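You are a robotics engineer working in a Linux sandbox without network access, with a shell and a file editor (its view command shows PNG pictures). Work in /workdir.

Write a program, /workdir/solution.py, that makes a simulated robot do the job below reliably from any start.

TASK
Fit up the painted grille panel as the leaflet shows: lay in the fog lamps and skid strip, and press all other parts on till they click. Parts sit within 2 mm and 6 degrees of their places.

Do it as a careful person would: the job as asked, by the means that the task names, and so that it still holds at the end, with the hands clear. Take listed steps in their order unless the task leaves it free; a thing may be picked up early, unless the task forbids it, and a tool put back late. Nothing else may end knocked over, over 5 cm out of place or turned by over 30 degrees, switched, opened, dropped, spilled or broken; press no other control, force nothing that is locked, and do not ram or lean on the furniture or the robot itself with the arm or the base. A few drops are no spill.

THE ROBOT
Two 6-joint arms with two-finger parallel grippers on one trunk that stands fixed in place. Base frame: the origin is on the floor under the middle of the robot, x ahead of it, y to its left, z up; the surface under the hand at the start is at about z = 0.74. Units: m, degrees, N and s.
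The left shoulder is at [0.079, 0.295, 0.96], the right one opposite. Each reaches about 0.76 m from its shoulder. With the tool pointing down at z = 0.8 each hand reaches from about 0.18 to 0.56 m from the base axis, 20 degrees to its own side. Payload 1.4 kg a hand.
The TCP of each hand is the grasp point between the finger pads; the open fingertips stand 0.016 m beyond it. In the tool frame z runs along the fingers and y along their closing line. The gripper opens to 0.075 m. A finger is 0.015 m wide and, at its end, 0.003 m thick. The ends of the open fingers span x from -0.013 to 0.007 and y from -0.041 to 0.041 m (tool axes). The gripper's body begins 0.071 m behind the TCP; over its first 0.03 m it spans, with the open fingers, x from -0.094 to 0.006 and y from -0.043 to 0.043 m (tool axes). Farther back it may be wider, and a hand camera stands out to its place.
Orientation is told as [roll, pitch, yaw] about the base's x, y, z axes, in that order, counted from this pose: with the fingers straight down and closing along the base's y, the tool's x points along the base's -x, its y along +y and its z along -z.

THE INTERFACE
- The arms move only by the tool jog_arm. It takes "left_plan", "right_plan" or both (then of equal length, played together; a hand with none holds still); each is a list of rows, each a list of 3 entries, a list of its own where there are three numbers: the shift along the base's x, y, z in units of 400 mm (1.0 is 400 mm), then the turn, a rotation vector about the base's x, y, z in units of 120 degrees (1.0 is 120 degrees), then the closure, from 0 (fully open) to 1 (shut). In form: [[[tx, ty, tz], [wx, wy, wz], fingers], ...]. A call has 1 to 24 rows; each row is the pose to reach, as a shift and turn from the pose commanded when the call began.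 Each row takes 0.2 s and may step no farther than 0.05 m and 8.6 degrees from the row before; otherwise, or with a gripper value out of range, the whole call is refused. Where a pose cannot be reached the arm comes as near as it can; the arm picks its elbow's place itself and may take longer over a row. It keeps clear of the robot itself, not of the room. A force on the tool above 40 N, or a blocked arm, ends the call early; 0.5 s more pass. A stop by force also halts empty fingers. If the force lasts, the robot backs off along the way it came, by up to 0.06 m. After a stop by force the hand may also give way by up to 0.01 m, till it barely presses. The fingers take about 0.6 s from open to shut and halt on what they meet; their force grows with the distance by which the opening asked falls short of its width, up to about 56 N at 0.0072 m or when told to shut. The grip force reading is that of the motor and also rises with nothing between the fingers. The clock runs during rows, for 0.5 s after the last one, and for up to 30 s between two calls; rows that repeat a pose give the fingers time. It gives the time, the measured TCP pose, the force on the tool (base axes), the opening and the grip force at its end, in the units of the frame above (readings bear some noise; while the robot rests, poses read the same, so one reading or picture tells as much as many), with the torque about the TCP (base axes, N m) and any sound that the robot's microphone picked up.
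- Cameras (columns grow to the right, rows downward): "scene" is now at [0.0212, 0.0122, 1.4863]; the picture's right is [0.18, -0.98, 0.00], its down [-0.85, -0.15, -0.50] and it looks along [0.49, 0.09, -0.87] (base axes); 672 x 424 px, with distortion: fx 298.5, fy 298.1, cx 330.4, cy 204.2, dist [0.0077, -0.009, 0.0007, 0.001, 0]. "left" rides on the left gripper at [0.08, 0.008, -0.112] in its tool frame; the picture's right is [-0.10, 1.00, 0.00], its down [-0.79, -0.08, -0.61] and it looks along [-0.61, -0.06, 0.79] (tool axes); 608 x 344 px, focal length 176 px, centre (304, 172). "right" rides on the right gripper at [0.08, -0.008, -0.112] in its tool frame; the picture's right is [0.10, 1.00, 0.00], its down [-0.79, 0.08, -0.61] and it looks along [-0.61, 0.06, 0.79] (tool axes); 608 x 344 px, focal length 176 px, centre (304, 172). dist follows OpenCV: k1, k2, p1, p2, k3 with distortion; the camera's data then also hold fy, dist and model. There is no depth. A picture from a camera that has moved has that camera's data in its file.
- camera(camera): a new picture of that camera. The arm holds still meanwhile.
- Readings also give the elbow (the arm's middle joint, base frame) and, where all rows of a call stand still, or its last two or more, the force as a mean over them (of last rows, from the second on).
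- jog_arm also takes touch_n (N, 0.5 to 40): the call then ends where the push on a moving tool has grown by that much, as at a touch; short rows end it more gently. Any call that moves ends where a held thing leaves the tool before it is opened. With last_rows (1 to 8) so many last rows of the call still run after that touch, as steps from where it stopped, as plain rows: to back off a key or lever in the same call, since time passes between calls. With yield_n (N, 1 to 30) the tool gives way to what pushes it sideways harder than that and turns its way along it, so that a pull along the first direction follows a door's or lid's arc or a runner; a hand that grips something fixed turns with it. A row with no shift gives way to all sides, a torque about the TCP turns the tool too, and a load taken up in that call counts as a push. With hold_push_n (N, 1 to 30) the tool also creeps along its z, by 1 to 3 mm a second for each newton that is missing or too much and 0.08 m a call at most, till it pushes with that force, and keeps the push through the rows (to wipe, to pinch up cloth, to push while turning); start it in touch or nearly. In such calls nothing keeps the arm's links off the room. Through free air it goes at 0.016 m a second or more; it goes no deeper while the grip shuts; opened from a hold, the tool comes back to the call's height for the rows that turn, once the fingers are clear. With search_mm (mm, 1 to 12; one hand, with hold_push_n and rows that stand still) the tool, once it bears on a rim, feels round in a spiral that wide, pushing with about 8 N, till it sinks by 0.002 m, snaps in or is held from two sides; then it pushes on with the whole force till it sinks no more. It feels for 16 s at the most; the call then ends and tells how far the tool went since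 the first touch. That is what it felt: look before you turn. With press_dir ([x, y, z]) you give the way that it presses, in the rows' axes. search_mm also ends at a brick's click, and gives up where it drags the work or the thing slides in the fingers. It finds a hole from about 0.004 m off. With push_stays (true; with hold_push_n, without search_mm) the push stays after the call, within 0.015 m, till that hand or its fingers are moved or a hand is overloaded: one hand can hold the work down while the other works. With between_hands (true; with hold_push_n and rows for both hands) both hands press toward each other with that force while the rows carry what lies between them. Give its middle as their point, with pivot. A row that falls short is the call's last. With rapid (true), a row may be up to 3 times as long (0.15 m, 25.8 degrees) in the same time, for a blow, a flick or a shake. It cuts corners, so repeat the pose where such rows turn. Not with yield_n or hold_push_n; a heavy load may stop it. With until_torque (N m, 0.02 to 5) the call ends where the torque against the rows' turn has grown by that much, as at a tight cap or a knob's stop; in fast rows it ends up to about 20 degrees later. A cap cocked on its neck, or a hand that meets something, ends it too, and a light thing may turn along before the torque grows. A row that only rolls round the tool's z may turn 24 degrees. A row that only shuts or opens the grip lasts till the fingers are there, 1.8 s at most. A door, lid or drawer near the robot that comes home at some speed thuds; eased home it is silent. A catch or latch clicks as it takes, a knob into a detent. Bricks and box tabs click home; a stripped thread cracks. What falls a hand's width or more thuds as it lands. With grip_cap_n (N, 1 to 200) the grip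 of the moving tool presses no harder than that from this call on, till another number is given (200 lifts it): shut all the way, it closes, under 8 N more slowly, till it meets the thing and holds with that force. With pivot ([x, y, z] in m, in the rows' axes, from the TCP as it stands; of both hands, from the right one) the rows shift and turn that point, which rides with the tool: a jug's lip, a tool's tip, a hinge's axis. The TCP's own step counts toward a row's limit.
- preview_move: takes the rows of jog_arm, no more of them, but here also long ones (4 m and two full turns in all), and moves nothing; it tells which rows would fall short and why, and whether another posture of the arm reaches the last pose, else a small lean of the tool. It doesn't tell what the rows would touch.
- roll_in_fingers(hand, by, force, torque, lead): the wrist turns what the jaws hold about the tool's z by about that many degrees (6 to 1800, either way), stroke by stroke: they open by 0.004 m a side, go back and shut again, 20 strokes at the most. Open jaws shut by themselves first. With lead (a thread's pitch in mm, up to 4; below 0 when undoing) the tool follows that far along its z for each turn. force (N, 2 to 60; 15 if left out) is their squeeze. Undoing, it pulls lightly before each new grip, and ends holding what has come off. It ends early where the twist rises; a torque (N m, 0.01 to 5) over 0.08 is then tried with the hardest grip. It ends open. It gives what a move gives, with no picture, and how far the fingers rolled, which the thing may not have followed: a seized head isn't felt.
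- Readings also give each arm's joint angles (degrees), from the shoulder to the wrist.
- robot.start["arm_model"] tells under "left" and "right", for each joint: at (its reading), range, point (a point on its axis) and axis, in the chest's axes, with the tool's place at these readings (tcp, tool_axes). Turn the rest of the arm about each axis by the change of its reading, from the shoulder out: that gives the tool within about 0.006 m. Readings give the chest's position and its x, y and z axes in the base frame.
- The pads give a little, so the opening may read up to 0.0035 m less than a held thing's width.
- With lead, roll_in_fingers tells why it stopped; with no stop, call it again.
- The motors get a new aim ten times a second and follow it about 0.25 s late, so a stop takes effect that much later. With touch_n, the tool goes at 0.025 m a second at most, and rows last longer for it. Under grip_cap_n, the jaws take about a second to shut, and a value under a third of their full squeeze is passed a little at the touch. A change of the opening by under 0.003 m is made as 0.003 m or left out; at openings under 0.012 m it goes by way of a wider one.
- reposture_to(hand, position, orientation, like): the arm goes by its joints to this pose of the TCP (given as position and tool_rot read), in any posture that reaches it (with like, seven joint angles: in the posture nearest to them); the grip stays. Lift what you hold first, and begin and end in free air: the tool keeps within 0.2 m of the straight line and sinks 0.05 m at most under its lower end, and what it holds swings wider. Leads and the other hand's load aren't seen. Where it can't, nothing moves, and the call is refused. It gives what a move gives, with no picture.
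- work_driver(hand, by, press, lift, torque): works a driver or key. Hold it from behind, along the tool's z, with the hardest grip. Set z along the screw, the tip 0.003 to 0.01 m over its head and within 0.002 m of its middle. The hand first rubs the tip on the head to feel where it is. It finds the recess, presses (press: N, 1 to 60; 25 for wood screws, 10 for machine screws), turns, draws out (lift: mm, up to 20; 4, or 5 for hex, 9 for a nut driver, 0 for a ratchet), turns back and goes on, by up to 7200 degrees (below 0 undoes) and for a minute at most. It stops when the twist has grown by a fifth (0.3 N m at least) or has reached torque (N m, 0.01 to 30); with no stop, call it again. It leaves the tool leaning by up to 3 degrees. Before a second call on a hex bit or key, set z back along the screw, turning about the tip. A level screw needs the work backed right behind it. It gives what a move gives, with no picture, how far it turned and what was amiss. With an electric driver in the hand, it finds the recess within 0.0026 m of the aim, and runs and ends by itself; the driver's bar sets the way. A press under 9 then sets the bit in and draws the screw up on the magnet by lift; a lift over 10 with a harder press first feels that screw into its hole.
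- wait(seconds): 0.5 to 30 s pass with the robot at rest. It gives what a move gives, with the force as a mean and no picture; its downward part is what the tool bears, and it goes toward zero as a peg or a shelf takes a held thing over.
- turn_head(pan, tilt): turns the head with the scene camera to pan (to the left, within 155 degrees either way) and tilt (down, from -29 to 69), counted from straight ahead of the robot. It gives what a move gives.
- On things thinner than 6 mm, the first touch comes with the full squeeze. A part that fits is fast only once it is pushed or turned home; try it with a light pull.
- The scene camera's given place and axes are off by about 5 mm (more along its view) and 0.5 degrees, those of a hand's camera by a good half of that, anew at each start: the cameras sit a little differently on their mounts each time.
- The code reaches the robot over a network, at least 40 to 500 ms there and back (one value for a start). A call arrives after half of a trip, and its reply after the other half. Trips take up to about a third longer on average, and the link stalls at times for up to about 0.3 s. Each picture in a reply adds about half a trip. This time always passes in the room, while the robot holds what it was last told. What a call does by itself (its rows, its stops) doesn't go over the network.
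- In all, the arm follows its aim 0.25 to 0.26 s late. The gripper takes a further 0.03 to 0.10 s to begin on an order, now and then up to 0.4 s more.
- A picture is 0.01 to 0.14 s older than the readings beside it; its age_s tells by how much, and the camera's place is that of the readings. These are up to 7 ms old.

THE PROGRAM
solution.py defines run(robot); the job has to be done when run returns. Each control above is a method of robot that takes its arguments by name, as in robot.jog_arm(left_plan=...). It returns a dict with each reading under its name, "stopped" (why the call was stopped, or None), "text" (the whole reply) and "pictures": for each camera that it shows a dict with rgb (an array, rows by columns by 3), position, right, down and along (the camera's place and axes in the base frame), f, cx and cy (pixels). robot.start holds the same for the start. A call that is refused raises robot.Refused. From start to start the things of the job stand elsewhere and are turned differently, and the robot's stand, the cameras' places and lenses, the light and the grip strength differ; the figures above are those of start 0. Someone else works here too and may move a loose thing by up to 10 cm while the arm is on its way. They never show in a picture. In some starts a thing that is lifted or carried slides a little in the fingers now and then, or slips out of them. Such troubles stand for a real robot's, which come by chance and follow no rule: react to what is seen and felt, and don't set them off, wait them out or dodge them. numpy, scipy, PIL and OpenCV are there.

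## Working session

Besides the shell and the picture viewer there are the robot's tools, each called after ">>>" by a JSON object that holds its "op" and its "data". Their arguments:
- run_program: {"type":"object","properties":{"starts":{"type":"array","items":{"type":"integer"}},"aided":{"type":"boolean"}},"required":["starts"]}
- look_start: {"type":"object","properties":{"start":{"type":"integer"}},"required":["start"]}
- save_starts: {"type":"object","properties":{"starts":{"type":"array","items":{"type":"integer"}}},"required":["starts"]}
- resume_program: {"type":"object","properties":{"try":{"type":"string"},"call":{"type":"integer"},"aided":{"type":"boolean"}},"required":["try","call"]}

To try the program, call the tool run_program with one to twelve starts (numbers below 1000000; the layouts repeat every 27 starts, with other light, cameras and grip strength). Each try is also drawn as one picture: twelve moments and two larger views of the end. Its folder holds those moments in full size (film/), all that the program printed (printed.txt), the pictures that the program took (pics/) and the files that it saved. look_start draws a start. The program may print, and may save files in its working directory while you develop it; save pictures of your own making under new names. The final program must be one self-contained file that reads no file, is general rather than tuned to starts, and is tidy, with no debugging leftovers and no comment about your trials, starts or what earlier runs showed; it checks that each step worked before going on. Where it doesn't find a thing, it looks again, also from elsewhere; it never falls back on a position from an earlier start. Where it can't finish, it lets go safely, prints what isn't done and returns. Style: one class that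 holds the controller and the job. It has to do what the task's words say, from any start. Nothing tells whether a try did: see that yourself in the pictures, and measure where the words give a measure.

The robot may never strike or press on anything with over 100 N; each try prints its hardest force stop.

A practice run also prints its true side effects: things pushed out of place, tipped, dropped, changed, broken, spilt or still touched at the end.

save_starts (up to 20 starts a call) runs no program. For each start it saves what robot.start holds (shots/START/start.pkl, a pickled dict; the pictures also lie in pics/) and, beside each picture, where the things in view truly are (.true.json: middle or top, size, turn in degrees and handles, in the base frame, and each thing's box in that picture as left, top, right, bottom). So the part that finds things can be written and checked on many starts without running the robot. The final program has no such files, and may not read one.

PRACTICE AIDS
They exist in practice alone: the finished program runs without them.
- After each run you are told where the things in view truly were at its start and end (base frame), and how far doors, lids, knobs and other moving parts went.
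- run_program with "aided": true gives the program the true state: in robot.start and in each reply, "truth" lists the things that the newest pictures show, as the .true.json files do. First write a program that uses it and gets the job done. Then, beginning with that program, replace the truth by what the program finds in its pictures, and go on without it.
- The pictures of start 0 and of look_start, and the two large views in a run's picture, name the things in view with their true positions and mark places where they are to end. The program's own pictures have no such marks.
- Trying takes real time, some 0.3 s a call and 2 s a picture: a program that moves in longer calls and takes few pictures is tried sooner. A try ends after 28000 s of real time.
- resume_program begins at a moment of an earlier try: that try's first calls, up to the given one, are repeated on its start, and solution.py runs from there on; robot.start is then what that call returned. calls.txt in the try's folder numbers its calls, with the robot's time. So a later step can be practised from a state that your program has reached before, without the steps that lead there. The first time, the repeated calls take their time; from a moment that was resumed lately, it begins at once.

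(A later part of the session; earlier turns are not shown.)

```bash
cd /workdir && cat src/c_vision.py src/e_finding.py
```

```text
# Pictures. A body is a shape with its pose.

SCENE_SIGMA = [4 * MM, 4 * MM, 8 * MM, 0.4 * DEG, 0.4 * DEG, 0.4 * DEG]


def read_picture(data):
    pose = shift(*data["position"])
    left, _, right = np.linalg.svd(np.array([data["right"], data["down"], data["along"]], float).T)
    pose[:3, :3] = left @ right
    return SimpleNamespace(rgb=np.asarray(data["rgb"], np.float32), pose=pose,
                           focal=np.array([data["f"], data.get("fy", data["f"])], float),
                           middle=np.array([data["cx"], data["cy"]]) - 0.5,
                           lens=np.array(data.get("dist", np.zeros(5)), float))


def project(picture, points):
    """Pixels of points in the camera's frame."""
    flat = points[..., :2] / np.maximum(points[..., 2:], MM)
    if picture.lens.any():
        k1, k2, p1, p2, k3 = picture.lens
        square = np.minimum((flat**2).sum(-1, keepdims=True), 3)
        flat = flat * (1 + square * (k1 + square * (k2 + square * k3)) + 2 * flat @ [[p2], [p1]]) + square * [p2, p1]
    return flat * picture.focal + picture.middle


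def in_frame(picture, pixels, margin=3):
    return ((pixels > margin) & (pixels < np.array(picture.rgb.shape[1::-1]) - 1 - margin)).all(-1)


def sample(image, pixels):
    """Values of an image at a two-dimensional array of pixels."""
    return cv2.remap(image, pixels.astype(np.float32), None, cv2.INTER_LINEAR, borderMode=cv2.BORDER_REPLICATE)


def unit(vectors):
    return vectors / (norm(vectors)[..., None] + 1e-12)


def moved(pose, bodies):
    return [(shape, pose @ own) for shape, own in bodies]


def cast(bodies, rays):
    """Distance and colour of what unit rays from the origin meet first."""
    distance, colour = np.full(len(rays), np.inf), np.full(len(rays), WOOD)
    for shape, pose in bodies:
        near = np.flatnonzero(norm(np.cross(rays, apply(pose, shape.centre))) < shape.radius)
        if len(near):
            normals = shape.planes[:, :3] @ pose[:3, :3].T
            slope = rays[near] @ normals.T + 1e-12
            reach = (normals @ pose[:3, 3] - shape.planes[:, 3]) / slope
            enter = np.maximum.reduceat(np.where(slope < 0, reach, 0), shape.starts, 1)
            enter[enter >= np.minimum.reduceat(np.where(slope > 0, reach, np.inf), shape.starts, 1)] = np.inf
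            nearer = enter.min(1) < distance[near]
            distance[near[nearer]] = enter.min(1)[nearer]
            colour[near[nearer]] = shape.colours[enter.argmin(1)[nearer]]
    return distance, colour


def outline(picture, bodies, others):
    """Points on the visible outlines of bodies in the camera's frame, with the colour step across each."""
    found = []
    for shape, pose in bodies:
        facing = (shape.faces * (inverse(pose)[:3, 3] - shape.points)[:, None]).sum(-1)
        rim = facing[:, 0] * facing[:, 1] < 0
        found.append(np.column_stack([apply(pose, shape.points[rim]), shape.steps[rim] @ pose[:3, :3].T,
                                      shape.faces[rim].sum(1) @ pose[:3, :3].T, shape.paint[rim]]))
    found = np.vstack(found)
    found = found[(found[:, 2] > 0.02) & in_frame(picture, project(picture, found[:, :3]))]
    points, steps, paint = found[:, :3], found[:, 3:6], found[:, 9].astype(int)
    outward = unit(np.cross(points, steps))
    outward *= np.sign((outward * found[:, 6:9]).sum(1))[:, None]
    along = project(picture, points + steps / 2) - project(picture, points - steps / 2)
    across = unit(along[:, ::-1] * [1, -1])
    scale = ((project(picture, points + 1e-5 * outward) - project(picture, points)) * across).sum(1) / 1e-5
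    rays = unit(points + np.array([-2, 0.02, 1.5])[:, None, None] * outward / (np.abs(scale)[:, None] + 1e-6))
    distance, colour = (a.reshape(3, -1) for a in cast(bodies + others, rays.reshape(-1, 3)))
    seen = (distance > norm(points) - [[0.02], [0.0005], [0.02]]).all(0) & (colour[1:] != paint).all(0)
    return SimpleNamespace(points=points[seen], across=(across * np.sign(scale)[:, None])[seen],
                           contrast=unit(PALETTE[colour[2]] - PALETTE[paint])[seen],
                           weight=np.minimum(norm(along) / 3, 1)[seen])


def search(picture, belief, place, edges):
    """The state, among those the belief allows, that lays the outline best on the picture."""
    root = root_of(belief)
    every = slice(None, None, 1 + len(edges.points) // 250)
    points, across = edges.points[every], edges.across[every]
    contrast, weight = edges.contrast[every], edges.weight[every]
    pixels = project(picture, apply(place(np.vstack([belief.mean, belief.mean + 0.01 * root.T])), points))
    ways, sizes, _ = np.linalg.svd((pixels[1:] - pixels[0]).reshape(len(root), -1) / 0.01, full_matrices=False)
    spread = norm(sizes) / np.sqrt(len(points))
    basis = (root @ ways[:, :6]).T
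    random = np.random.default_rng(0)
    guesses = np.vstack([np.zeros(6), random.normal(size=(1500, 6)) * random.uniform(0.5, 1.6, (1500, 1))])
    best, scatter = guesses[:1], 1.0
    while scatter * spread > 0.6:
        reach = np.clip(0.4 * scatter * spread, 1, 6)
        image = cv2.GaussianBlur(picture.rgb, (0, 0), 0.6 * reach)
        pixels = project(picture, apply(place(belief.mean + guesses @ basis), points))
        step = ((sample(image, pixels + reach * across) - sample(image, pixels - reach * across)) * contrast).sum(-1)
        score = 60 * np.tanh(step / 50) @ weight / weight.sum() - 0.5 * (guesses**2).sum(1)
        best = guesses[np.argsort(-score)[:20]]
        scatter *= 0.7
        jitter = random.normal(size=(500, 6))
        jitter *= np.minimum(0.4 * scatter * sizes[0] / (sizes[:6] + 1e-9), 0.5 * scatter**0.5)
        guesses = np.vstack([best, np.repeat(best, 25, 0) + jitter])
    return belief.mean + best[0] @ basis


def trace(picture, belief, place, bodies, others):
    """Fits the outline of bodies to a picture.

    place(states) gives the pose of the bodies' common frame in the camera's; others, in the camera's frame, may
    hide them. Returns the new belief, with the share and the length of the outline that was found.
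    """
    def edges_at(state):
        pose = place(state)
        edges = outline(picture, moved(pose, bodies), others)
        edges.points = apply(inverse(pose), edges.points)
        return edges

    def misfit(states):
        return ((project(picture, apply(place(states), edges.points)) - targets) * edges.across).sum(-1)

    unseen = SimpleNamespace(mean=belief.mean, cov=belief.cov, surprise=0.0, share=0.0, length=0.0)
    edges = edges_at(belief.mean)
    if edges.weight.sum() < 4 or len(edges.points) < 6:
        return unseen
    state = search(picture, belief, place, edges)
    image = cv2.GaussianBlur(picture.rgb, (0, 0), 0.7)
    for reach in (3, 2, 1.5):
        edges = edges_at(state)
        if edges.weight.sum() < 4:
            return unseen
        pixels = project(picture, apply(place(state), edges.points))
        offsets = np.arange(-reach - 1, reach + 1.1, 0.5)
        profile = (sample(image, pixels + offsets[:, None, None] * edges.across) * edges.contrast).sum(-1)
        slope = profile[2:] - profile[:-2]
        peaks = np.where((slope[1:-1] >= slope[2:]) & (slope[1:-1] > slope[:-2]), slope[1:-1], 0)
        index, column = (peaks / (1 + (offsets[2:-2, None] / reach) ** 2)).argmax(0), np.arange(len(pixels))
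        before, peak, after = (slope[index + k, column] for k in range(3))
        fine = np.clip(0.25 * (after - before) / np.maximum(2 * peak - before - after, 1e-6), -0.25, 0.25)
        targets = pixels + (offsets[index + 2] + fine)[:, None] * edges.across
        weight = edges.weight * np.clip((peaks[index, column] - 4) / 8, 1e-6, 1)
        sigma = 0.3 * np.sqrt((1 + weight.sum() / 60) / weight)
        fit = adjust(belief, misfit, sigma, state, outlier=0.6 * reach, shared=0.2)
        state = fit.mean
    fit.length = weight @ (np.abs(misfit(state)) < 1)
    fit.share = fit.length / edges.weight.sum()
    return fit


def top_view(picture, image, xs, ys, z):
    """An image of the picture, laid out on a level grid with x along its rows."""
    grid = np.stack(np.broadcast_arrays(xs[:, None], ys[None], z), -1)
    return sample(image, project(picture, apply(inverse(picture.pose), grid)))


def find_panel(picture):
    """Pose of the panel in the room, with x to the right and y away from the robot, and the camera's error."""
    cell = 4 * MM
    xs, ys = np.arange(0.05, 0.95, cell), np.arange(-0.7, 0.7, cell)
    view = top_view(picture, picture.rgb, xs, ys, PANEL_Z)
    blueness = np.clip(4 * (view[..., 2] - view[..., 0]) / (view.mean(-1) + 20), -1, 1)
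    patches = [(np.multiply(PANEL_OUTLINE, [1.06, 1.12]), -1), (PANEL_OUTLINE, 1)] + [(h, -0.5) for h in PANEL_HOLES]
    matches = []
    for yaw in np.arange(-120, -59, 1.5) * DEG:
        template = np.zeros((111, 151), np.float32)
        for patch, value in patches:
            cells = np.dot(patch, turn("z", yaw)[:2, :2].T) * MM / cell + [55, 75]
            cv2.fillPoly(template, [np.int32(16 * cells[:, ::-1])], value, shift=4)
        _, score, _, (column, row) = cv2.minMaxLoc(cv2.matchTemplate(blueness, template, cv2.TM_CCORR))
        matches.append((score, shift(xs[row + 55], ys[column + 75], PANEL_Z) @ turn("z", yaw)))
    rough = max(matches, key=lambda match: match[0])[1]
    belief = new_belief([*SCENE_SIGMA, 8 * MM, 8 * MM, 0, 0, 0, 2 * DEG])
    fit = trace(picture, belief, lambda s: inverse(picture.pose @ to_pose(s[..., :6])) @ rough @ to_pose(s[..., 6:]),
                [(PANEL, shift())], [])
    if fit.share < 0.6:
        raise RuntimeError("the panel isn't in sight")
    return rough @ to_pose(fit.mean[6:]), to_pose(fit.mean[:6])


# Finding things. A picture is laid out on the map, and shapes are matched against what differs from the table.

SMALLEST_PATCH = 80 * MM**2 / MAP_CELL**2
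UNSEEN_EVIDENCE = np.float32(-0.05)


def patches_of(mask):
    """The cells of each connected patch that is large enough to matter."""
    _, labels, sizes, _ = cv2.connectedComponentsWithStats(np.uint8(mask))
    return [np.argwhere(labels == label) for label in range(1, len(sizes)) if sizes[label, 4] > SMALLEST_PATCH]


def mask_of(cells):
    mask = np.zeros(MAP_SIZE, bool)
    mask[tuple(cells.T)] = True
    return mask


def hull_of(patches):
    hull = np.zeros(MAP_SIZE, np.uint8)
    cv2.fillConvexPoly(hull, cv2.convexHull(np.int32(np.vstack(patches)[:, ::-1])), 1)
    return hull > 0


def warmth_of(colours):
    """How much redder than blue colours are. The table's wood is, and no part is."""
    return (colours[..., 0] - colours[..., 2]) / (colours[..., 0] + colours[..., 2] + 20)


def lay_out(picture, bodies):
    """How much each cell of the map speaks for each colour (1) or for bare table (-1), where the table is in sight.

    bodies: what is known to hide the table, the panel first.
    """
    points = apply(inverse(picture.pose), MAP_POINTS)
    pixels = project(picture, points)
    flat = (np.indices(picture.rgb.shape[1::-1]).T[::2, ::2] - picture.middle) / picture.focal
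    rays = unit(np.dstack([flat, np.ones(flat.shape[:2])]))
    hidden = np.isfinite(cast(moved(inverse(picture.pose), bodies), rays.reshape(-1, 3))[0]).reshape(rays.shape[:2])
    steep = norm(points) < 1.8 * (picture.pose[2, 3] - TABLE_Z)
    seen = steep & in_frame(picture, pixels) & ~grown(sample(np.float32(hidden), pixels / 2) > 0.3, 3 * MM)
    view = sample(picture.rgb, pixels)
    light, warmth = view.mean(-1), warmth_of(view)
    wood = ~grown(~seen | (warmth < 0.2) | (light < 60), 7 * MM)
    stretches, panel = patches_of(wood), np.column_stack(map_cells(apply(bodies[0][1], PANEL.corners)))
    table = hull_of([panel] + [cells for cells in stretches if len(cells) > 0.06 * max(map(len, stretches))])
    scanned, seen = seen, seen & table
    if wood.any():
        light, warmth = light / np.median(light[wood]), warmth / np.median(warmth[wood])
    present = np.clip(np.maximum((0.55 - warmth) / 0.2, (0.62 - 0.25 * warmth - light) / 0.12), -1, 1)
    blue, dark, pale = np.clip([-4 * warmth - 0.4, (0.7 - light) / 0.3, (light - 0.7) / 0.3], 0, 1)
    fits = [np.full(MAP_SIZE, 0.3), 1.5 * dark - 0.5 - 0.5 * blue, 1.3 * np.maximum(blue, 0.7 * pale) - 0.3,
            1 - 0.8 * dark - blue, 2 * pale - 1 - blue, 0.9 - blue]
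    evidence = np.float32([np.where(present > 0, present * fit, present) for fit in fits])
    evidence[BLACK] = np.maximum(evidence[BLACK], np.clip((0.56 - light) / 0.2, -1, 0.4) - blue)
    evidence[CHROME] = np.maximum(evidence[CHROME], cv2.dilate(evidence[CHROME], np.ones((3, 3))) - 0.6)
    return SimpleNamespace(evidence=np.where(seen, evidence, UNSEEN_EVIDENCE), seen=seen, scanned=scanned, table=table,
                           present=~grown(~grown(seen & (present > 0), 2 * MM), 2 * MM), light=light,
                           picture=picture, eye=picture.pose[:3, 3])


def score_of(match):
    return match.score


def match_shape(view, evidence, cells, kind, tilt, yaw):
    """The best place among some cells for a part that lies in this way, with how well it explains them."""
    pose = lying(kind, *MAP_POINTS[tuple((cells.min(0) + cells.max(0)) // 2)][:2], yaw, tilt)
    solids, fallen = [apply(pose, solid) - view.eye for solid in kind.shape.solids], tilt in kind.falls
    colours = np.where(fallen & (kind.shape.colours == WOOD), BLUE, kind.shape.colours)
    shadows = [(view.eye[:2] + s[:, :2] * (TABLE_Z - view.eye[2]) / s[:, 2:] - MAP_CORNER) / MAP_CELL for s in solids]
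    corner = np.floor(np.vstack(shadows).min(0)).astype(int)
    template = np.full(np.int32(np.vstack(shadows).max(0) - corner + 2), 255, np.uint8)
    for index in np.argsort([-norm(solid.mean(0)) for solid in solids]):
        corners = shadows[index] - corner - 0.5 * unit(shadows[index] - shadows[index].mean(0))
        cv2.fillConvexPoly(template, cv2.convexHull(np.int32(16 * corners[:, ::-1])), int(colours[index]), shift=4)
    extent = np.ptp(cells, axis=0)
    play = np.minimum(np.maximum(extent, template.shape - extent) // 2, 80) + 8
    window = np.ix_(*(np.arange(corner[k] - play[k], corner[k] + play[k] + template.shape[k]) % MAP_SIZE[k]
                      for k in (0, 1)))
    scores = sum(cv2.matchTemplate(evidence[colour][window], np.float32(template == colour), cv2.TM_CCORR)
                 for colour in set(colours))
    offset = np.unravel_index(scores.argmax(), scores.shape) - play
    covered = (np.argwhere(template < 255) + corner + offset) % MAP_SIZE
    seen = view.seen[tuple(covered.T)]
    return SimpleNamespace(kind=kind, tilt=tilt, yaw=yaw, fallen=fallen, pose=shift(*offset * MAP_CELL) @ pose,
                           covered=covered, score=scores.max() * (0.9 * seen.mean() if fallen else 1),
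                           quality=scores.max() / ((seen & (template[template < 255] != WOOD)).sum() + 10))


def outline_shown(picture, match):
    """How well a picture bears out the outline of a match."""
    fit = trace(picture, new_belief([2 * MM, 2 * MM, MM, 0, 0, 6 * DEG]),
                lambda states: inverse(picture.pose) @ nudged(match.pose, middle(match), states),
                [(match.kind.shape, shift())], [])
    return fit.share * fit.length


def match_patch(view, cells, kinds):
    """For each kind of part, its best match with a patch of cells or some of it; the best of these comes first."""
    evidence = np.where(view.seen & ~grown(mask_of(cells), 4 * MM), np.float32(-1), view.evidence)
    evidence[WOOD] = np.maximum(evidence[WOOD], 0)
    angles = np.arange(0, 180, 0.5) * DEG
    across = np.column_stack([-np.sin(angles), np.cos(angles)]) @ cells.T
    profiles = [np.convolve(np.bincount(np.int32(4 * (row - row.min()))), np.ones(12)) for row in across]
    direction = angles[np.argmax([np.square(profile).sum() for profile in profiles])]
    matches = []
    for kind in [kind for kind in kinds if kind.width * max(kind.width, kind.length) < 6 * len(cells) * MAP_CELL**2]:
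        ways = []
        upright_yaws = range(-15, 16, 3) if kind.length > 0.1 else range(0, 180, 15) if kind.length else [0]
        for tilt in [*kind.tilts, *kind.falls]:
            yaws = range(0, 360, 20) if tilt else upright_yaws
            rough = max((match_shape(view, evidence, cells, kind, tilt, direction + yaw * DEG) for yaw in yaws),
                        key=score_of)
            yaws = rough.yaw + np.arange(-4, 5) * 0.8 * MM / kind.shape.radius
            ways.append(max((match_shape(view, evidence, cells, kind, tilt, yaw) for yaw in yaws), key=score_of))
        usual = [way for way in ways if way.quality > 0.5 and not way.fallen] or ways[:1]
        usual = max(usual, key=lambda way: len(usual) > 1 and outline_shown(view.picture, way))
        matches.append(max([usual, *ways[len(kind.tilts):]], key=score_of))
    return sorted(matches, key=score_of, reverse=True)


def set_aside_bulky(view):
    """The cells that bulky things take up. They count as unseen from here on; what only borders on them doesn't."""
    bulky = np.zeros(MAP_SIZE, bool)
    for cells in patches_of(view.present):
        area, sides = len(cells) * MAP_CELL**2, np.multiply(cv2.minAreaRect(np.int32(cells))[1], MAP_CELL)
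        if area > min(max(0.006, 0.6 * sides.prod(), 0.045 * sides.max()), 0.03):
            core = ~grown(~mask_of(cells), 0.03)
            body = mask_of(cells) & grown(core, 0.043 if core.any() else np.inf)
            # A smaller patch may be just the label of a carton that has the colour of the table.
            bulky |= cv2.dilate(np.uint8(body), np.ones((15, 75) if area < 0.02 else (1, 1))) > 0
            view.seen &= ~body
    view.present &= ~bulky
    view.evidence[:, ~view.seen] = UNSEEN_EVIDENCE
    return bulky


def find_things(view, kinds):
    """The sightings on the table, each a list of what it may be."""
    sightings, solid = [], ~grown(view.evidence[WOOD] <= 0, 2.5 * MM)
    bridged = view.present | grown(view.present, 0.025) & ~view.seen
    patches = [cells[view.present[tuple(cells.T)]] for cells in patches_of(bridged)]
    while patches:
        cells = patches.pop()
        likely = (len(cells) > SMALLEST_PATCH and solid[tuple(cells.T)].any()
                  and reach_to(MAP_POINTS[tuple(cells.T)]).min() < LONGEST_REACH)
        matches = match_patch(view, cells, kinds) if likely else []
        if matches and matches[0].quality > 0.3:
            best = matches[0]
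            taken = grown(hull_of([best.covered]), 4 * MM)
            rest = mask_of(cells) & ~taken
            if len(cells) - rest.sum() > 0.8 * SMALLEST_PATCH:
                round_it = grown(taken, 3 * MM) & ~taken
                whole = view.seen[taken | grown(mask_of(cells), 4 * MM) & grown(taken, 0.025)].mean() > 0.985
                merit = best.quality - view.evidence[:, round_it][1:].max(0).mean()
                for match in matches:
                    match.whole, match.eye = whole, view.eye
                    match.worth = merit - 0.35 + 3 * (match.score / best.score - 1)
                sightings.append(matches)
                patches += patches_of(rest)
    return sightings


def identify(sightings, kinds):
    """The parts that the sightings most likely are, given that each entry of kinds is there once."""
    worths = [[max([0] + [match.worth for match in matches if match.kind is kind]) for kind in kinds]
              for matches in sightings]
    pairs = zip(*linear_sum_assignment(np.reshape(worths, (len(sightings), len(kinds))), maximize=True))
    return [match for row, column in pairs for match in sightings[row]
            if match.kind is kinds[column] and match.worth == worths[row][column]]


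def without(things, unwanted):
    return [thing for thing in things if not any(thing is other for other in unwanted)]


def others_than(sightings, parts):
    return [matches for matches in sightings if len(without(matches, parts)) == len(matches)]


def of_kind(parts, kind):
    return [part for part in parts if part.kind is kind]


def bodies_of(parts):
    return [(part.kind.shape, part.pose) for part in parts]


def middle(part):
    return apply(part.pose, part.kind.shape.centre)


def nearest(parts, other):
    return min(parts, key=lambda part: norm(middle(part) - middle(other)))


def beside(block, parts):
    return [part for part in parts if norm(middle(part) - middle(block)) < 0.1]


def out_of_line(kind, pose, seat):
    """How far the worse end of a long part lies beside its seat."""
    error = to_vector(inverse(seat) @ pose)
    return abs(error[1]) + abs(error[5]) * kind.length / 2


def lengthwise_error(picture, part, others):
    """How far, at least, a slat lies along itself from where it is thought to be. Its sides don't show that."""
    half = round(part.kind.length / 2 / MM)
    line = np.outer(np.arange(-half - 40, half + 40), [MM, 0, 0]) + [0, 0, part.kind.height]
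    points = apply(inverse(picture.pose) @ part.pose, line)
    pixels = project(picture, points)
    seen = in_frame(picture, pixels) & np.isinf(cast(others, unit(points))[0])
    seen &= norm(points) < 2 * (picture.pose[2, 3] - TABLE_Z)
    covered = np.clip((0.18 - warmth_of(sample(picture.rgb, pixels[None])[0])) / 0.05, -1, 1) * seen
    scores = np.convolve(covered, np.ones(2 * half), "valid")
    return (scores.max() - scores[40]) * MM


def overlap(part, other):
    """Whether two sightings are of the same thing."""
    first, second = (apply(p.pose, p.kind.shape.centre + np.outer(np.linspace(-0.3, 0.3, 15), [p.kind.length, 0, 0]))
                     for p in (part, other))
    return norm(first[:, None, :2] - second[:, :2]).min() < 0.008 + 0.3 * (part.kind.width + other.kind.width)


def merge_sightings(known, found, view):
    """What is known after a new view. Of two sightings of a thing, the fuller or else the closer one counts."""
    def rank(match):
        return match.whole, match.eye[2] < 1.3 if match.whole else match.score

    def gone(match):
        on_it, round_it = (map_cells(apply(match.pose, scale * match.kind.shape.points)) for scale in (1, 1.3))
        bare = view.seen[round_it].all() and view.present[on_it].mean() < 0.4
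        return bare and not any(overlap(new[0], match) for new in found)

    better = [new for new in found if not any(overlap(new[0], old[0]) and rank(old[0]) > rank(new[0]) for old in known)]
    return better + [old for old in known if not gone(old[0]) and not any(overlap(new[0], old[0]) for new in better)]


def find_block(view):
    """The wooden block, which shows only by its four holes, in a list that is empty if it isn't in sight."""
    grain = cv2.blur(np.abs(view.light - cv2.blur(view.light, (21, 21))), (21, 21))
    spots = cv2.morphologyEx(view.light, cv2.MORPH_BLACKHAT, np.ones((9, 9))) - 4 * grain
    spots = cv2.dilate(spots * view.seen, np.ones((3, 3)))
    matches = []
    for yaw in np.arange(0, 90, 3) * DEG:
        holes, diagonals = np.zeros((49, 49), np.uint8), turn("z", yaw + np.arange(45, 360, 90) * DEG)[:, :2, 0]
        holes[tuple(np.int32(24.5 + 32 * MM / MAP_CELL * diagonals.T))] = 1
        _, score, _, (column, row) = cv2.minMaxLoc(cv2.erode(spots, holes))
        matches.append((score, yaw, row, column))
    score, yaw, row, column = max(matches)
    top = MAP_POINTS[row, column] + (view.eye - MAP_POINTS[row, column]) * BLOCK.height / (view.eye[2] - TABLE_Z)
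    return [SimpleNamespace(kind=BLOCK, pose=lying(BLOCK, *top[:2], yaw, 0.0))] if score > 0.02 else []
```

```bash
cd /workdir && sed -n 1,380p src/f_job.py
```

```text
PARKED = {"left": shift(0.12, 0.56, 1.0) @ turn("z", 70 * DEG) @ FINGERS_DOWN,
          "right": shift(0.12, -0.56, 1.0) @ turn("z", -70 * DEG) @ FINGERS_DOWN}
HEAD_TURNS = [(0, 60), (-12, 55), (12, 64)]
EMPTY_GAP = 2 * MM
TIP_GIVE = 0.5 * MM
GRIP_SIGMA = [0.6, 0.3, 0.55, 0.5, 0.7, 0.7]
DIP_SPREAD = np.array([0.5, 1.6, 0]) * MM  # the jaws centre a part, so it is mostly off across their closing line
STIR_FORCES = np.array([(sideways * np.cos(angle), sideways * np.sin(angle), -3)
                        for angle, sideways in enumerate([0, *np.linspace(0.7, 1.7, 19), 0.8, 0])])


class GrilleFitter:
    """The controller and the job. A step that fails raises RuntimeError and is tried again from a fresh look."""

    def __init__(self, robot):
        self.robot = robot
        self.arms = [SimpleNamespace(name=name, belief=new_belief(STATE_SIGMA), joints=np.zeros(6), play=0.0, moves=0,
                                     opening=WIDEST, held=None, parked=False) for name in SHOULDER]
        self.ground, self.table = np.zeros(MAP_SIZE, np.float32), np.zeros(MAP_SIZE, bool)
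        self.unseen, self.room = np.ones(MAP_SIZE), make_room([], self.ground, self.table, [])
        self.panel, self.head_error, self.doubted, self.attempt = None, None, None, ("head", shift())
        self.sightings, self.loose, self.fitted, self.blocks, self.failures, self.clicks = [], [], [], [], [], 0
        self.block_moved, self.rolls_due, self.roll_axis = False, 0, np.ones(3)
        self.note(robot.start)
        for arm in self.arms:
            arm.belief.mean[GIVE], arm.command = GIVE_MEAN, arm.reading
            arm.mount = inverse(arm.reading) @ read_picture(robot.start["pictures"][arm.name]).pose

    # Moving

    def call(self, control, **arguments):
        """Uses one of the robot's controls, and counts the parts that are heard to click home or come off."""
        try:
            reply = getattr(self.robot, control)(**arguments)
        except self.robot.Refused as refusal:
            raise RuntimeError(f"{control} was refused ({refusal})") from None
        self.clicks += len(re.findall(r"\bsnap\b", reply["text"])) - len(re.findall(r"\bpop\b", reply["text"]))
        return reply

    def note(self, reply):
        for arm in self.arms:
            reading = shift(*reply[arm.name + "_position"])
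            reading[:3, :3] = Rotation.from_euler("xyz", reply[arm.name + "_tool_rot"], degrees=True).as_matrix()
            self.follow(arm, reading @ FINGERS_DOWN)
            arm.gap, arm.force = reply[arm.name + "_gripper_width"], np.array(reply[arm.name + "_wrist_force"])

    def follow(self, arm, reading):
        joints = backward(inverse(SHOULDER[arm.name]) @ reading)
        step = joints - arm.joints
        arm.reading, arm.joints, arm.play = reading, joints, np.clip(arm.play - step[0] / GIVE_MEAN[0], -1, 1)
        keep = np.exp(-norm(step) / 0.6 - min(10 * norm(step), 0.03))
        stretched = 1 + max(50 - joints[2] / DEG, 0) / 8
        loosen(arm.belief, LOCAL, LOCAL_SIGMA * stretched * np.sqrt(1 - keep**2), keep)

    def tool(self, arm, states=None):
        return true_tool(arm, arm.belief.mean if states is None else states, arm.joints)

    def command(self, arm, poses):
        rows = [[(step[:3] / 0.4).tolist(), (step[3:] / DEG / 120).tolist(), float(max(1 - arm.opening / WIDEST, 0))]
                for step in difference(np.array(poses), arm.command)]
        reply = self.call("jog_arm", **{arm.name + "_plan": rows})
        self.note(reply)
        arm.parked, arm.command = False, poses[-1]
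        return reply

    def jog(self, arm, goals, speed):
        """Commands a list of poses; raises if the arm is stopped on the way."""
        poses = [arm.command]
        for goal in goals:
            step = to_vector(inverse(poses[-1]) @ goal)
            count = int(max(5 * norm(step[:3]) / speed, norm(step[3:]) / (8 * DEG))) + 1
            poses += list(poses[-1] @ to_pose(np.outer(np.arange(1, count + 1) / count, step)))
        for first in range(1, len(poses), 24):
            reply = self.command(arm, poses[first:first + 24])
            if "robot's body" in reply["text"]:
                self.command(arm, [shift(0.025, 0, 0.02) @ arm.command] * 3)
            if reply["stopped"] or "out of reach" in reply["text"]:
                arm.command, arm.moves = arm.reading, 0
                raise RuntimeError(f"the {arm.name} arm was held up ({reply['stopped'] or 'out of reach'})")

    def steer(self, arm, waypoints, speed):
        """Goes through joint readings, leading each joint by its friction. Returns how far off the tool ends."""
        lead = np.clip(backward(inverse(SHOULDER[arm.name]) @ arm.command) - arm.joints, -FRICTION, FRICTION)
        waypoints, commands = limited(waypoints), []
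        for last, joints in zip([arm.joints, *waypoints], waypoints):
            sliding = FRICTION * np.sign(joints - last)
            lead = sliding + (lead - sliding) * np.exp(-np.abs(joints - last) / (0.15 * DEG))
            commands.append(SHOULDER[arm.name] @ forward(joints + lead))
        commands = np.array(commands + commands[-1:] * 2)
        cramped = np.maximum(4 * MM - platform_gap(apply(commands, whole_hand(arm.gap))), 0)
        self.jog(arm, shift(x=cramped) @ commands, speed)
        return difference(arm.reading, SHOULDER[arm.name] @ forward(waypoints[-1]))

    def go(self, arm, *tools, speed=0.06):
        """Takes the tool along straight lines through poses in the room. Returns how far off it ends."""
        route = [self.tool(arm)]
        for tool in tools:
            step = to_vector(inverse(route[-1]) @ tool)
            count = int(6 * norm(step[:3]) / speed) + 1
            route += list(route[-1] @ to_pose(np.outer(np.arange(1, count + 1) / count, step)))
        return self.steer(arm, joints_for(arm, np.array(route[1:])), 0.2)[:3]

    def settle(self, arm, tool, tolerance):
        """Goes to a pose more exactly than friction allows in one move. The longer that takes, the less it asks for."""
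        lead, error = np.zeros(3), difference(self.tool(arm), tool)[:3]
        for step in range(12):
            if norm(error) < tolerance * max(step / 3.5, 1):
                break
            error = self.go(arm, shift(*lead) @ tool) + lead
            lead = np.clip(lead - 0.6 * np.clip(error, -4 * MM, 4 * MM), -10 * MM, 10 * MM)

    def set_jaws(self, arm, opening):
        arm.opening = opening
        self.jog(arm, [arm.command] * 5, 0.2)

    def rise(self, arm, height):
        self.go(arm, shift(z=height) @ self.tool(arm))

    def touch_down(self, arm, tool):
        """Lowers the tool a little past a pose, and farther if need be, until something bears it."""
        for beyond in (6 * MM, 11 * MM, 17 * MM, 24 * MM):
            if self.go(arm, backed_off(tool, -beyond), speed=0.025)[2] > 3.2 * MM:
                return
        raise RuntimeError(f"the {arm.name} hand met nothing on its way down")

    def press(self, arm):
        """Bears straight down, harder each time, until there is a click. Then eases off the same way."""
        rest, clicks = arm.joints, self.clicks
        give = yielding(rest)[2]
        most = 0.21 / norm((forward(rest - give) - forward(rest))[:3, 3])
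        for force in np.unique(np.minimum([12, 19, 24, 28, 31], most)):
            aim = arm.joints - force * give
            self.jog(arm, [SHOULDER[arm.name] @ forward(aim)] * 3, 0.08)
            if self.clicks > clicks or norm(arm.force) > 30:
                break
        self.jog(arm, SHOULDER[arm.name] @ forward(np.linspace(aim, rest, 5)), 0.12)

    def travel(self, arm, tool):
        for other in self.arms:
            if other is not arm:
                self.park(other)
        self.attempt = arm.name, tool
        self.cross(arm, joints_for(arm, tool))

    def park(self, arm):
        if not arm.parked:
            self.cross(arm, backward(inverse(SHOULDER[arm.name]) @ PARKED[arm.name]))
            arm.parked = True

    def cross(self, arm, goal):
        """Up, across and down to a posture, drawing the arm in or out if something tall stands in the way."""
        count = int(np.abs((goal - arm.joints) * [1.5, 1, 1, 1, 1, 1]).max() / (6 * DEG)) + 2
        direct = true_tool(arm, arm.belief.mean, np.linspace(arm.joints, goal, count))
        points = whole_hand(arm.gap)
        if arm.held:
            points = np.vstack([points, apply(self.in_hand(arm), arm.held.kind.shape.points[::5])])
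        inward = unit((SHOULDER[arm.name] - direct)[:, :2, 3])
        inward *= np.minimum(3 * np.sin(np.linspace(0, np.pi, count)), 1)[:, None]
        routes = []
        for pull in (0, -0.04, 0.04, -0.08, 0.08, -0.14, 0.14, 0.2) if count > 3 else (0,):
            route = shift(*(pull * inward).T) @ direct
            level = (route[:, 2, 3] - clearance(self.room.coarse, apply(route, points))).max() + 0.02
            route[:, 2, 3] = np.maximum(route[:, 2, 3], min(level, 0.87))
            joints = limited(joints_for(arm, route))
            swept = apply(true_tool(arm, arm.belief.mean, joints), points)
            cramped, blocked = np.maximum(0.015 - platform_gap(swept), 0), clearance(self.room.coarse, swept) < 0
            routes.append((abs(pull) + np.sum(20 * cramped + blocked), joints))
        joints = min(routes, key=lambda entry: entry[0])[1]
        descent = joints[-1] + np.outer([0, 0, 0.1, 0.5, 1], goal - joints[-1])
        error = self.steer(arm, np.vstack([joints[:1], joints, descent]), 0.12 if arm.held else 0.22)
        # The robot doesn't tell which pose it was last commanded; moves through free air show it.
        arm.moves += 1
        arm.command = nudged(arm.command, arm.command[:3, 3], error / min(arm.moves, 6))

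    # Seeing

    def take_picture(self, camera):
        return read_picture(self.call("camera", camera=camera)["pictures"][camera])

    def hand_bodies(self, arm):
        return [(FINGERS[side], shift(y=side * arm.gap / 2)) for side in FINGERS] + [(PALM, shift())]

    def fixed_bodies(self):
        return [(PANEL, self.panel)] + bodies_of(self.fitted)

    def camera(self, arm, states):
        return self.tool(arm, states) @ arm.mount @ to_pose(states[..., MOUNT])

    def in_view(self, arm, leaving_out):
        """The bodies that may hide something from a hand's camera, in its frame."""
        if arm.held:
            arm.held.pose = self.part_pose(arm)
        parts = without(self.fitted + self.loose + [arm.held], [None, *leaving_out])
        bodies = moved(self.tool(arm), self.hand_bodies(arm)) + bodies_of(parts)
        return moved(inverse(self.camera(arm, arm.belief.mean)), bodies)

    def look(self, arm, doubted=None):
        """Takes a picture with a hand's camera and learns from the panel in it where the hand truly is."""
        picture = self.take_picture(arm.name)
        self.follow(arm, picture.pose @ inverse(arm.mount))
        marks = [part for part in without(self.fitted, [doubted]) if WOOD not in part.kind.shape.colours]
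        least_share = 0.5
        for doubt, least_length in ((0, 30), (0.25, 90)):
            belief = deepcopy(arm.belief)
            for block in (OFFSETS, BASE):
                loosen(belief, block, doubt * STATE_SIGMA[block], 1)
            fit = trace(picture, belief, lambda states: inverse(self.camera(arm, states)),
                        [(PANEL, self.panel)] + bodies_of(marks), self.in_view(arm, marks))
            picture.placed = (fit.share > least_share and fit.length > least_length
                              and fit.surprise < min(3 + fit.length / 60, 14 * fit.share - 4))
            if picture.placed:
                arm.belief = fit
                break
            least_share = np.clip(fit.share + 0.25, 0.6, 0.75)
        picture.pose = self.camera(arm, arm.belief.mean)
        return picture

    def attend(self, arm, pose, about, sigma):
        """Starts a new estimate of the pose of a part: in the room or, if it is held, in the tool's frame."""
        arm.focus = pose, about
        loosen(arm.belief, PART, np.multiply(sigma, [MM, MM, MM, DEG, DEG, DEG]))

    def in_hand(self, arm, states=None):
        return nudged(*arm.focus, (arm.belief.mean if states is None else states)[..., PART])

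    def part_pose(self, arm, states=None):
        return self.tool(arm, states) @ self.in_hand(arm, states) if arm.held else self.in_hand(arm, states)

    def sight(self, arm, part):
        """Learns from a new picture where the attended part is against the hand. Returns whether it may be there."""
        picture = self.look(arm, part)
        others = self.in_view(arm, [part]) + [(PANEL, inverse(picture.pose) @ self.panel)]
        fit = trace(picture, arm.belief, lambda states: inverse(self.camera(arm, states)) @ self.part_pose(arm, states),
                    [(part.kind.shape, shift())], others)
        if fit.share > 0.4 and fit.surprise < 8 * fit.share:
            arm.belief = fit
        part.pose = self.part_pose(arm)
        if part.kind in SLATS and lengthwise_error(picture, part, others) > 8 * MM:
            return False
        return fit.share > 0.35 or fit.length <= 10 * fit.share

    def calibrate(self, arm):
        """Finds the hand's camera against its fingers, then the arm's errors from views of the panel."""
        side = np.sign(SHOULDER[arm.name][1, 3])
        centre = apply(self.panel, [-0.1 * side, -0.03, 0])
        centre[0] = min(centre[0], 0.45)
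        bearing = heading(centre - SHOULDER[arm.name][:3, 3])
        self.travel(arm, shift(0.4, 0.42 * side, 0.86) @ turn("y", 10 * DEG) @ FINGERS_DOWN)
        for opening in (WIDEST, 0.025):
            self.set_jaws(arm, opening)
            fit = trace(self.take_picture(arm.name), arm.belief,
                        lambda states: inverse(arm.mount @ to_pose(states[..., MOUNT])), self.hand_bodies(arm), [])
            if fit.share > 0.5:
                arm.belief = fit
        placed = 0
        for yaw, pitch, height in ((0, -10, 0.11), (70, -10, 0.08), (30, -32, 0.08), (-40, -5, 0.08), (0, 0, 0.13)):
            self.travel(arm, shift(*centre) @ shift(z=height) @ turn("z", bearing + side * yaw * DEG)
                        @ turn("y", pitch * DEG) @ FINGERS_DOWN)
            placed += self.look(arm).placed
            if placed == 4:
                break
        if placed < 2:
            raise RuntimeError(f"the {arm.name} hand's camera doesn't find the panel")

    def take_stock(self, leaving_out=None):
        """Decides which sighting is which part, and maps all that may be in the way."""
        self.loose = identify(self.sightings, [kind for kind in LEAFLET for _ in self.open_seats(kind)])
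        strays = [matches[0] for matches in others_than(self.sightings, self.loose) if matches[0].worth > 0.3]
        bodies = self.fixed_bodies() + bodies_of(without(self.blocks + self.loose + strays, [leaving_out]))
        self.room = make_room(bodies, self.ground, self.table, self.failures)

    def notice(self, picture, hiding=()):
        """Brings the sightings up to date with a picture."""
        view = lay_out(picture, [*self.fixed_bodies(), (PLATFORM, shift()), *hiding])
        view.bulky = set_aside_bulky(view)
        view.present &= ~grown(self.ground > 0, 6 * MM)
        found = find_things(view, [kind for kind in LEAFLET if self.open_seats(kind)])
        self.sightings, self.blocks = merge_sightings(self.sightings, found, view), find_block(view) or self.blocks
        self.unseen *= np.where(view.scanned, np.where(grown(view.present, 0.015), 0.4, 0.04), 1)
        self.take_stock()
        return view

    def survey(self):
        """Looks over the table from the head, with both arms out of the way."""
        for arm in self.arms:
            self.park(arm)
        pan, tilt = HEAD_TURNS[len(self.failures) % len(HEAD_TURNS)]
        self.call("turn_head", pan=pan, tilt=tilt)
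        picture = self.take_picture("scene")
        if self.panel is None:
            self.panel, self.head_error = find_panel(picture)
        picture.pose, self.unseen[:], self.ground[:] = picture.pose @ self.head_error, 1, 0
        view = self.notice(picture)
        self.ground, self.table = np.float32((TABLE_Z + 0.25) * view.bulky), ~grown(~view.table, 0.02)
        self.take_stock()

    def view_spots(self, spots, weights, arms, doubted=()):
        """Takes a hand's camera over some spots. Doubted parts count only if they are seen anew."""
        self.sightings = others_than(self.sightings, doubted)
        self.take_stock()
        arm, tool = plan_view(arms, self.room, spots, weights)
        self.travel(arm, tool)
        return self.notice(self.look(arm), moved(self.tool(arm), self.hand_bodies(arm)))

    def missing(self, kind):
        """Whether a kind is still to be found. A slat's length is only sure once all slats are told apart."""
        return any(self.open_seats(other) and not of_kind(self.loose, other)
                   for other in (SLATS if kind in SLATS else [kind]))

    def look_for(self, kind):
        """Looks with the hands' cameras wherever the table has been seen least, until a part of a kind turns up."""
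        spots = MAP_POINTS[::8, ::8]
        for _ in range(3 if of_kind(self.loose, kind) else 10):
            likely = (grown(self.table, 0.07) & (self.room.coarse < TABLE_Z + MM))[::8, ::8]
            likely &= (reach_to(spots) < LONGEST_REACH) & (spots[..., 0] > 0.16)
            self.view_spots(spots[likely], self.unseen[::8, ::8][likely], self.arms)
            if not self.missing(kind):
                return

    # Handling

    def choose(self, parts, stopover=None):
        """Plans the next carry for whichever of some like parts and whichever of their seats go together best."""
        options = []
        for part in parts:
            self.take_stock(part)
            options += [(plan_carry(self.arms, self.room, part, seat, stopover=False), seat)
                        for seat in self.open_seats(part.kind)]
        plan, seat = min(options, key=lambda option: (option[0].cost, option[0].reach))
        self.take_stock(plan.part)
        # Half-hidden slats may be mistaken for one another, so one of them is first laid out in the open.
        unsure = [kind for kind in SLATS
                  if self.open_seats(kind) and not any(part.whole for part in of_kind(self.loose, kind))]
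        return plan_carry(self.arms, self.room, plan.part, seat, plan.part.kind in unsure[1:] or stopover)

    def single_out(self, kind, fetched=None):
        """Finds a part of a kind, makes sure of it from close by, and returns the plan for it.

        fetched: an earlier sighting of the very part that is wanted, if it is only to be brought nearer.
        """
        surveyed = False
        for _ in range(7):
            if (self.missing(kind) or fetched and len(of_kind(self.loose, kind)) < len(kind.seats)) and not surveyed:
                self.survey()
                surveyed = True
            if self.missing(kind):
                self.look_for(kind)
            parts = of_kind(self.loose, kind)
            if not parts:
                break
            plan = self.choose([nearest(parts, fetched)] if fetched else parts)
            extent = np.array([max(kind.length, kind.width), kind.width, 0]) / 2 + 0.02
            spots = apply(shift(*middle(plan.part)[:2], TABLE_Z + 0.01) @ turn("z", heading(plan.part.pose[:, 0])),
                          [extent * (x, y, 0) for x in (-1, -0.5, 0, 0.5, 1) for y in (-1, 0, 1)])
            arms = [plan.arm] if plan.cost < 200 else self.arms
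            view = self.view_spots(spots, np.ones(len(spots)), arms, [plan.part])
            seen = [part for part in of_kind(self.loose, kind)
                    if part.eye is view.eye and (part.whole or norm(middle(part) - middle(plan.part)) < 8 * MM)]
            if seen:
                return self.choose([nearest(seen, plan.part)], bool(fetched) or None)
            self.failures.append(self.attempt)
        raise RuntimeError(f"no {kind.name} is in sight")

    def awkward(self, plan):
        """Whether a grip is too far off, slants badly, or has no room. Small round caps spring out of a scant grip."""
        grasp = plan.part.pose @ plan.approach
        limit = 120 if plan.part.kind in (SENSOR, TOWING_COVER) and not plan.part.tilt else 400
        return (plan.cost > limit or abs(grasp[2, 1]) > 0.37
                or clearance(self.room.fine, apply(grasp, finger_points(plan.width + 2 * MM))) < 0)

    def shove(self, part, arm, route):
        self.set_jaws(arm, 0)
        self.take_stock()
        self.travel(arm, shift(z=0.03) @ route[0])
        self.look(arm)
        for height in (0.02, 0):
            self.settle(arm, shift(z=height) @ route[0], 1.5 * MM)
        self.go(arm, *route[1:], speed=0.03)
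```

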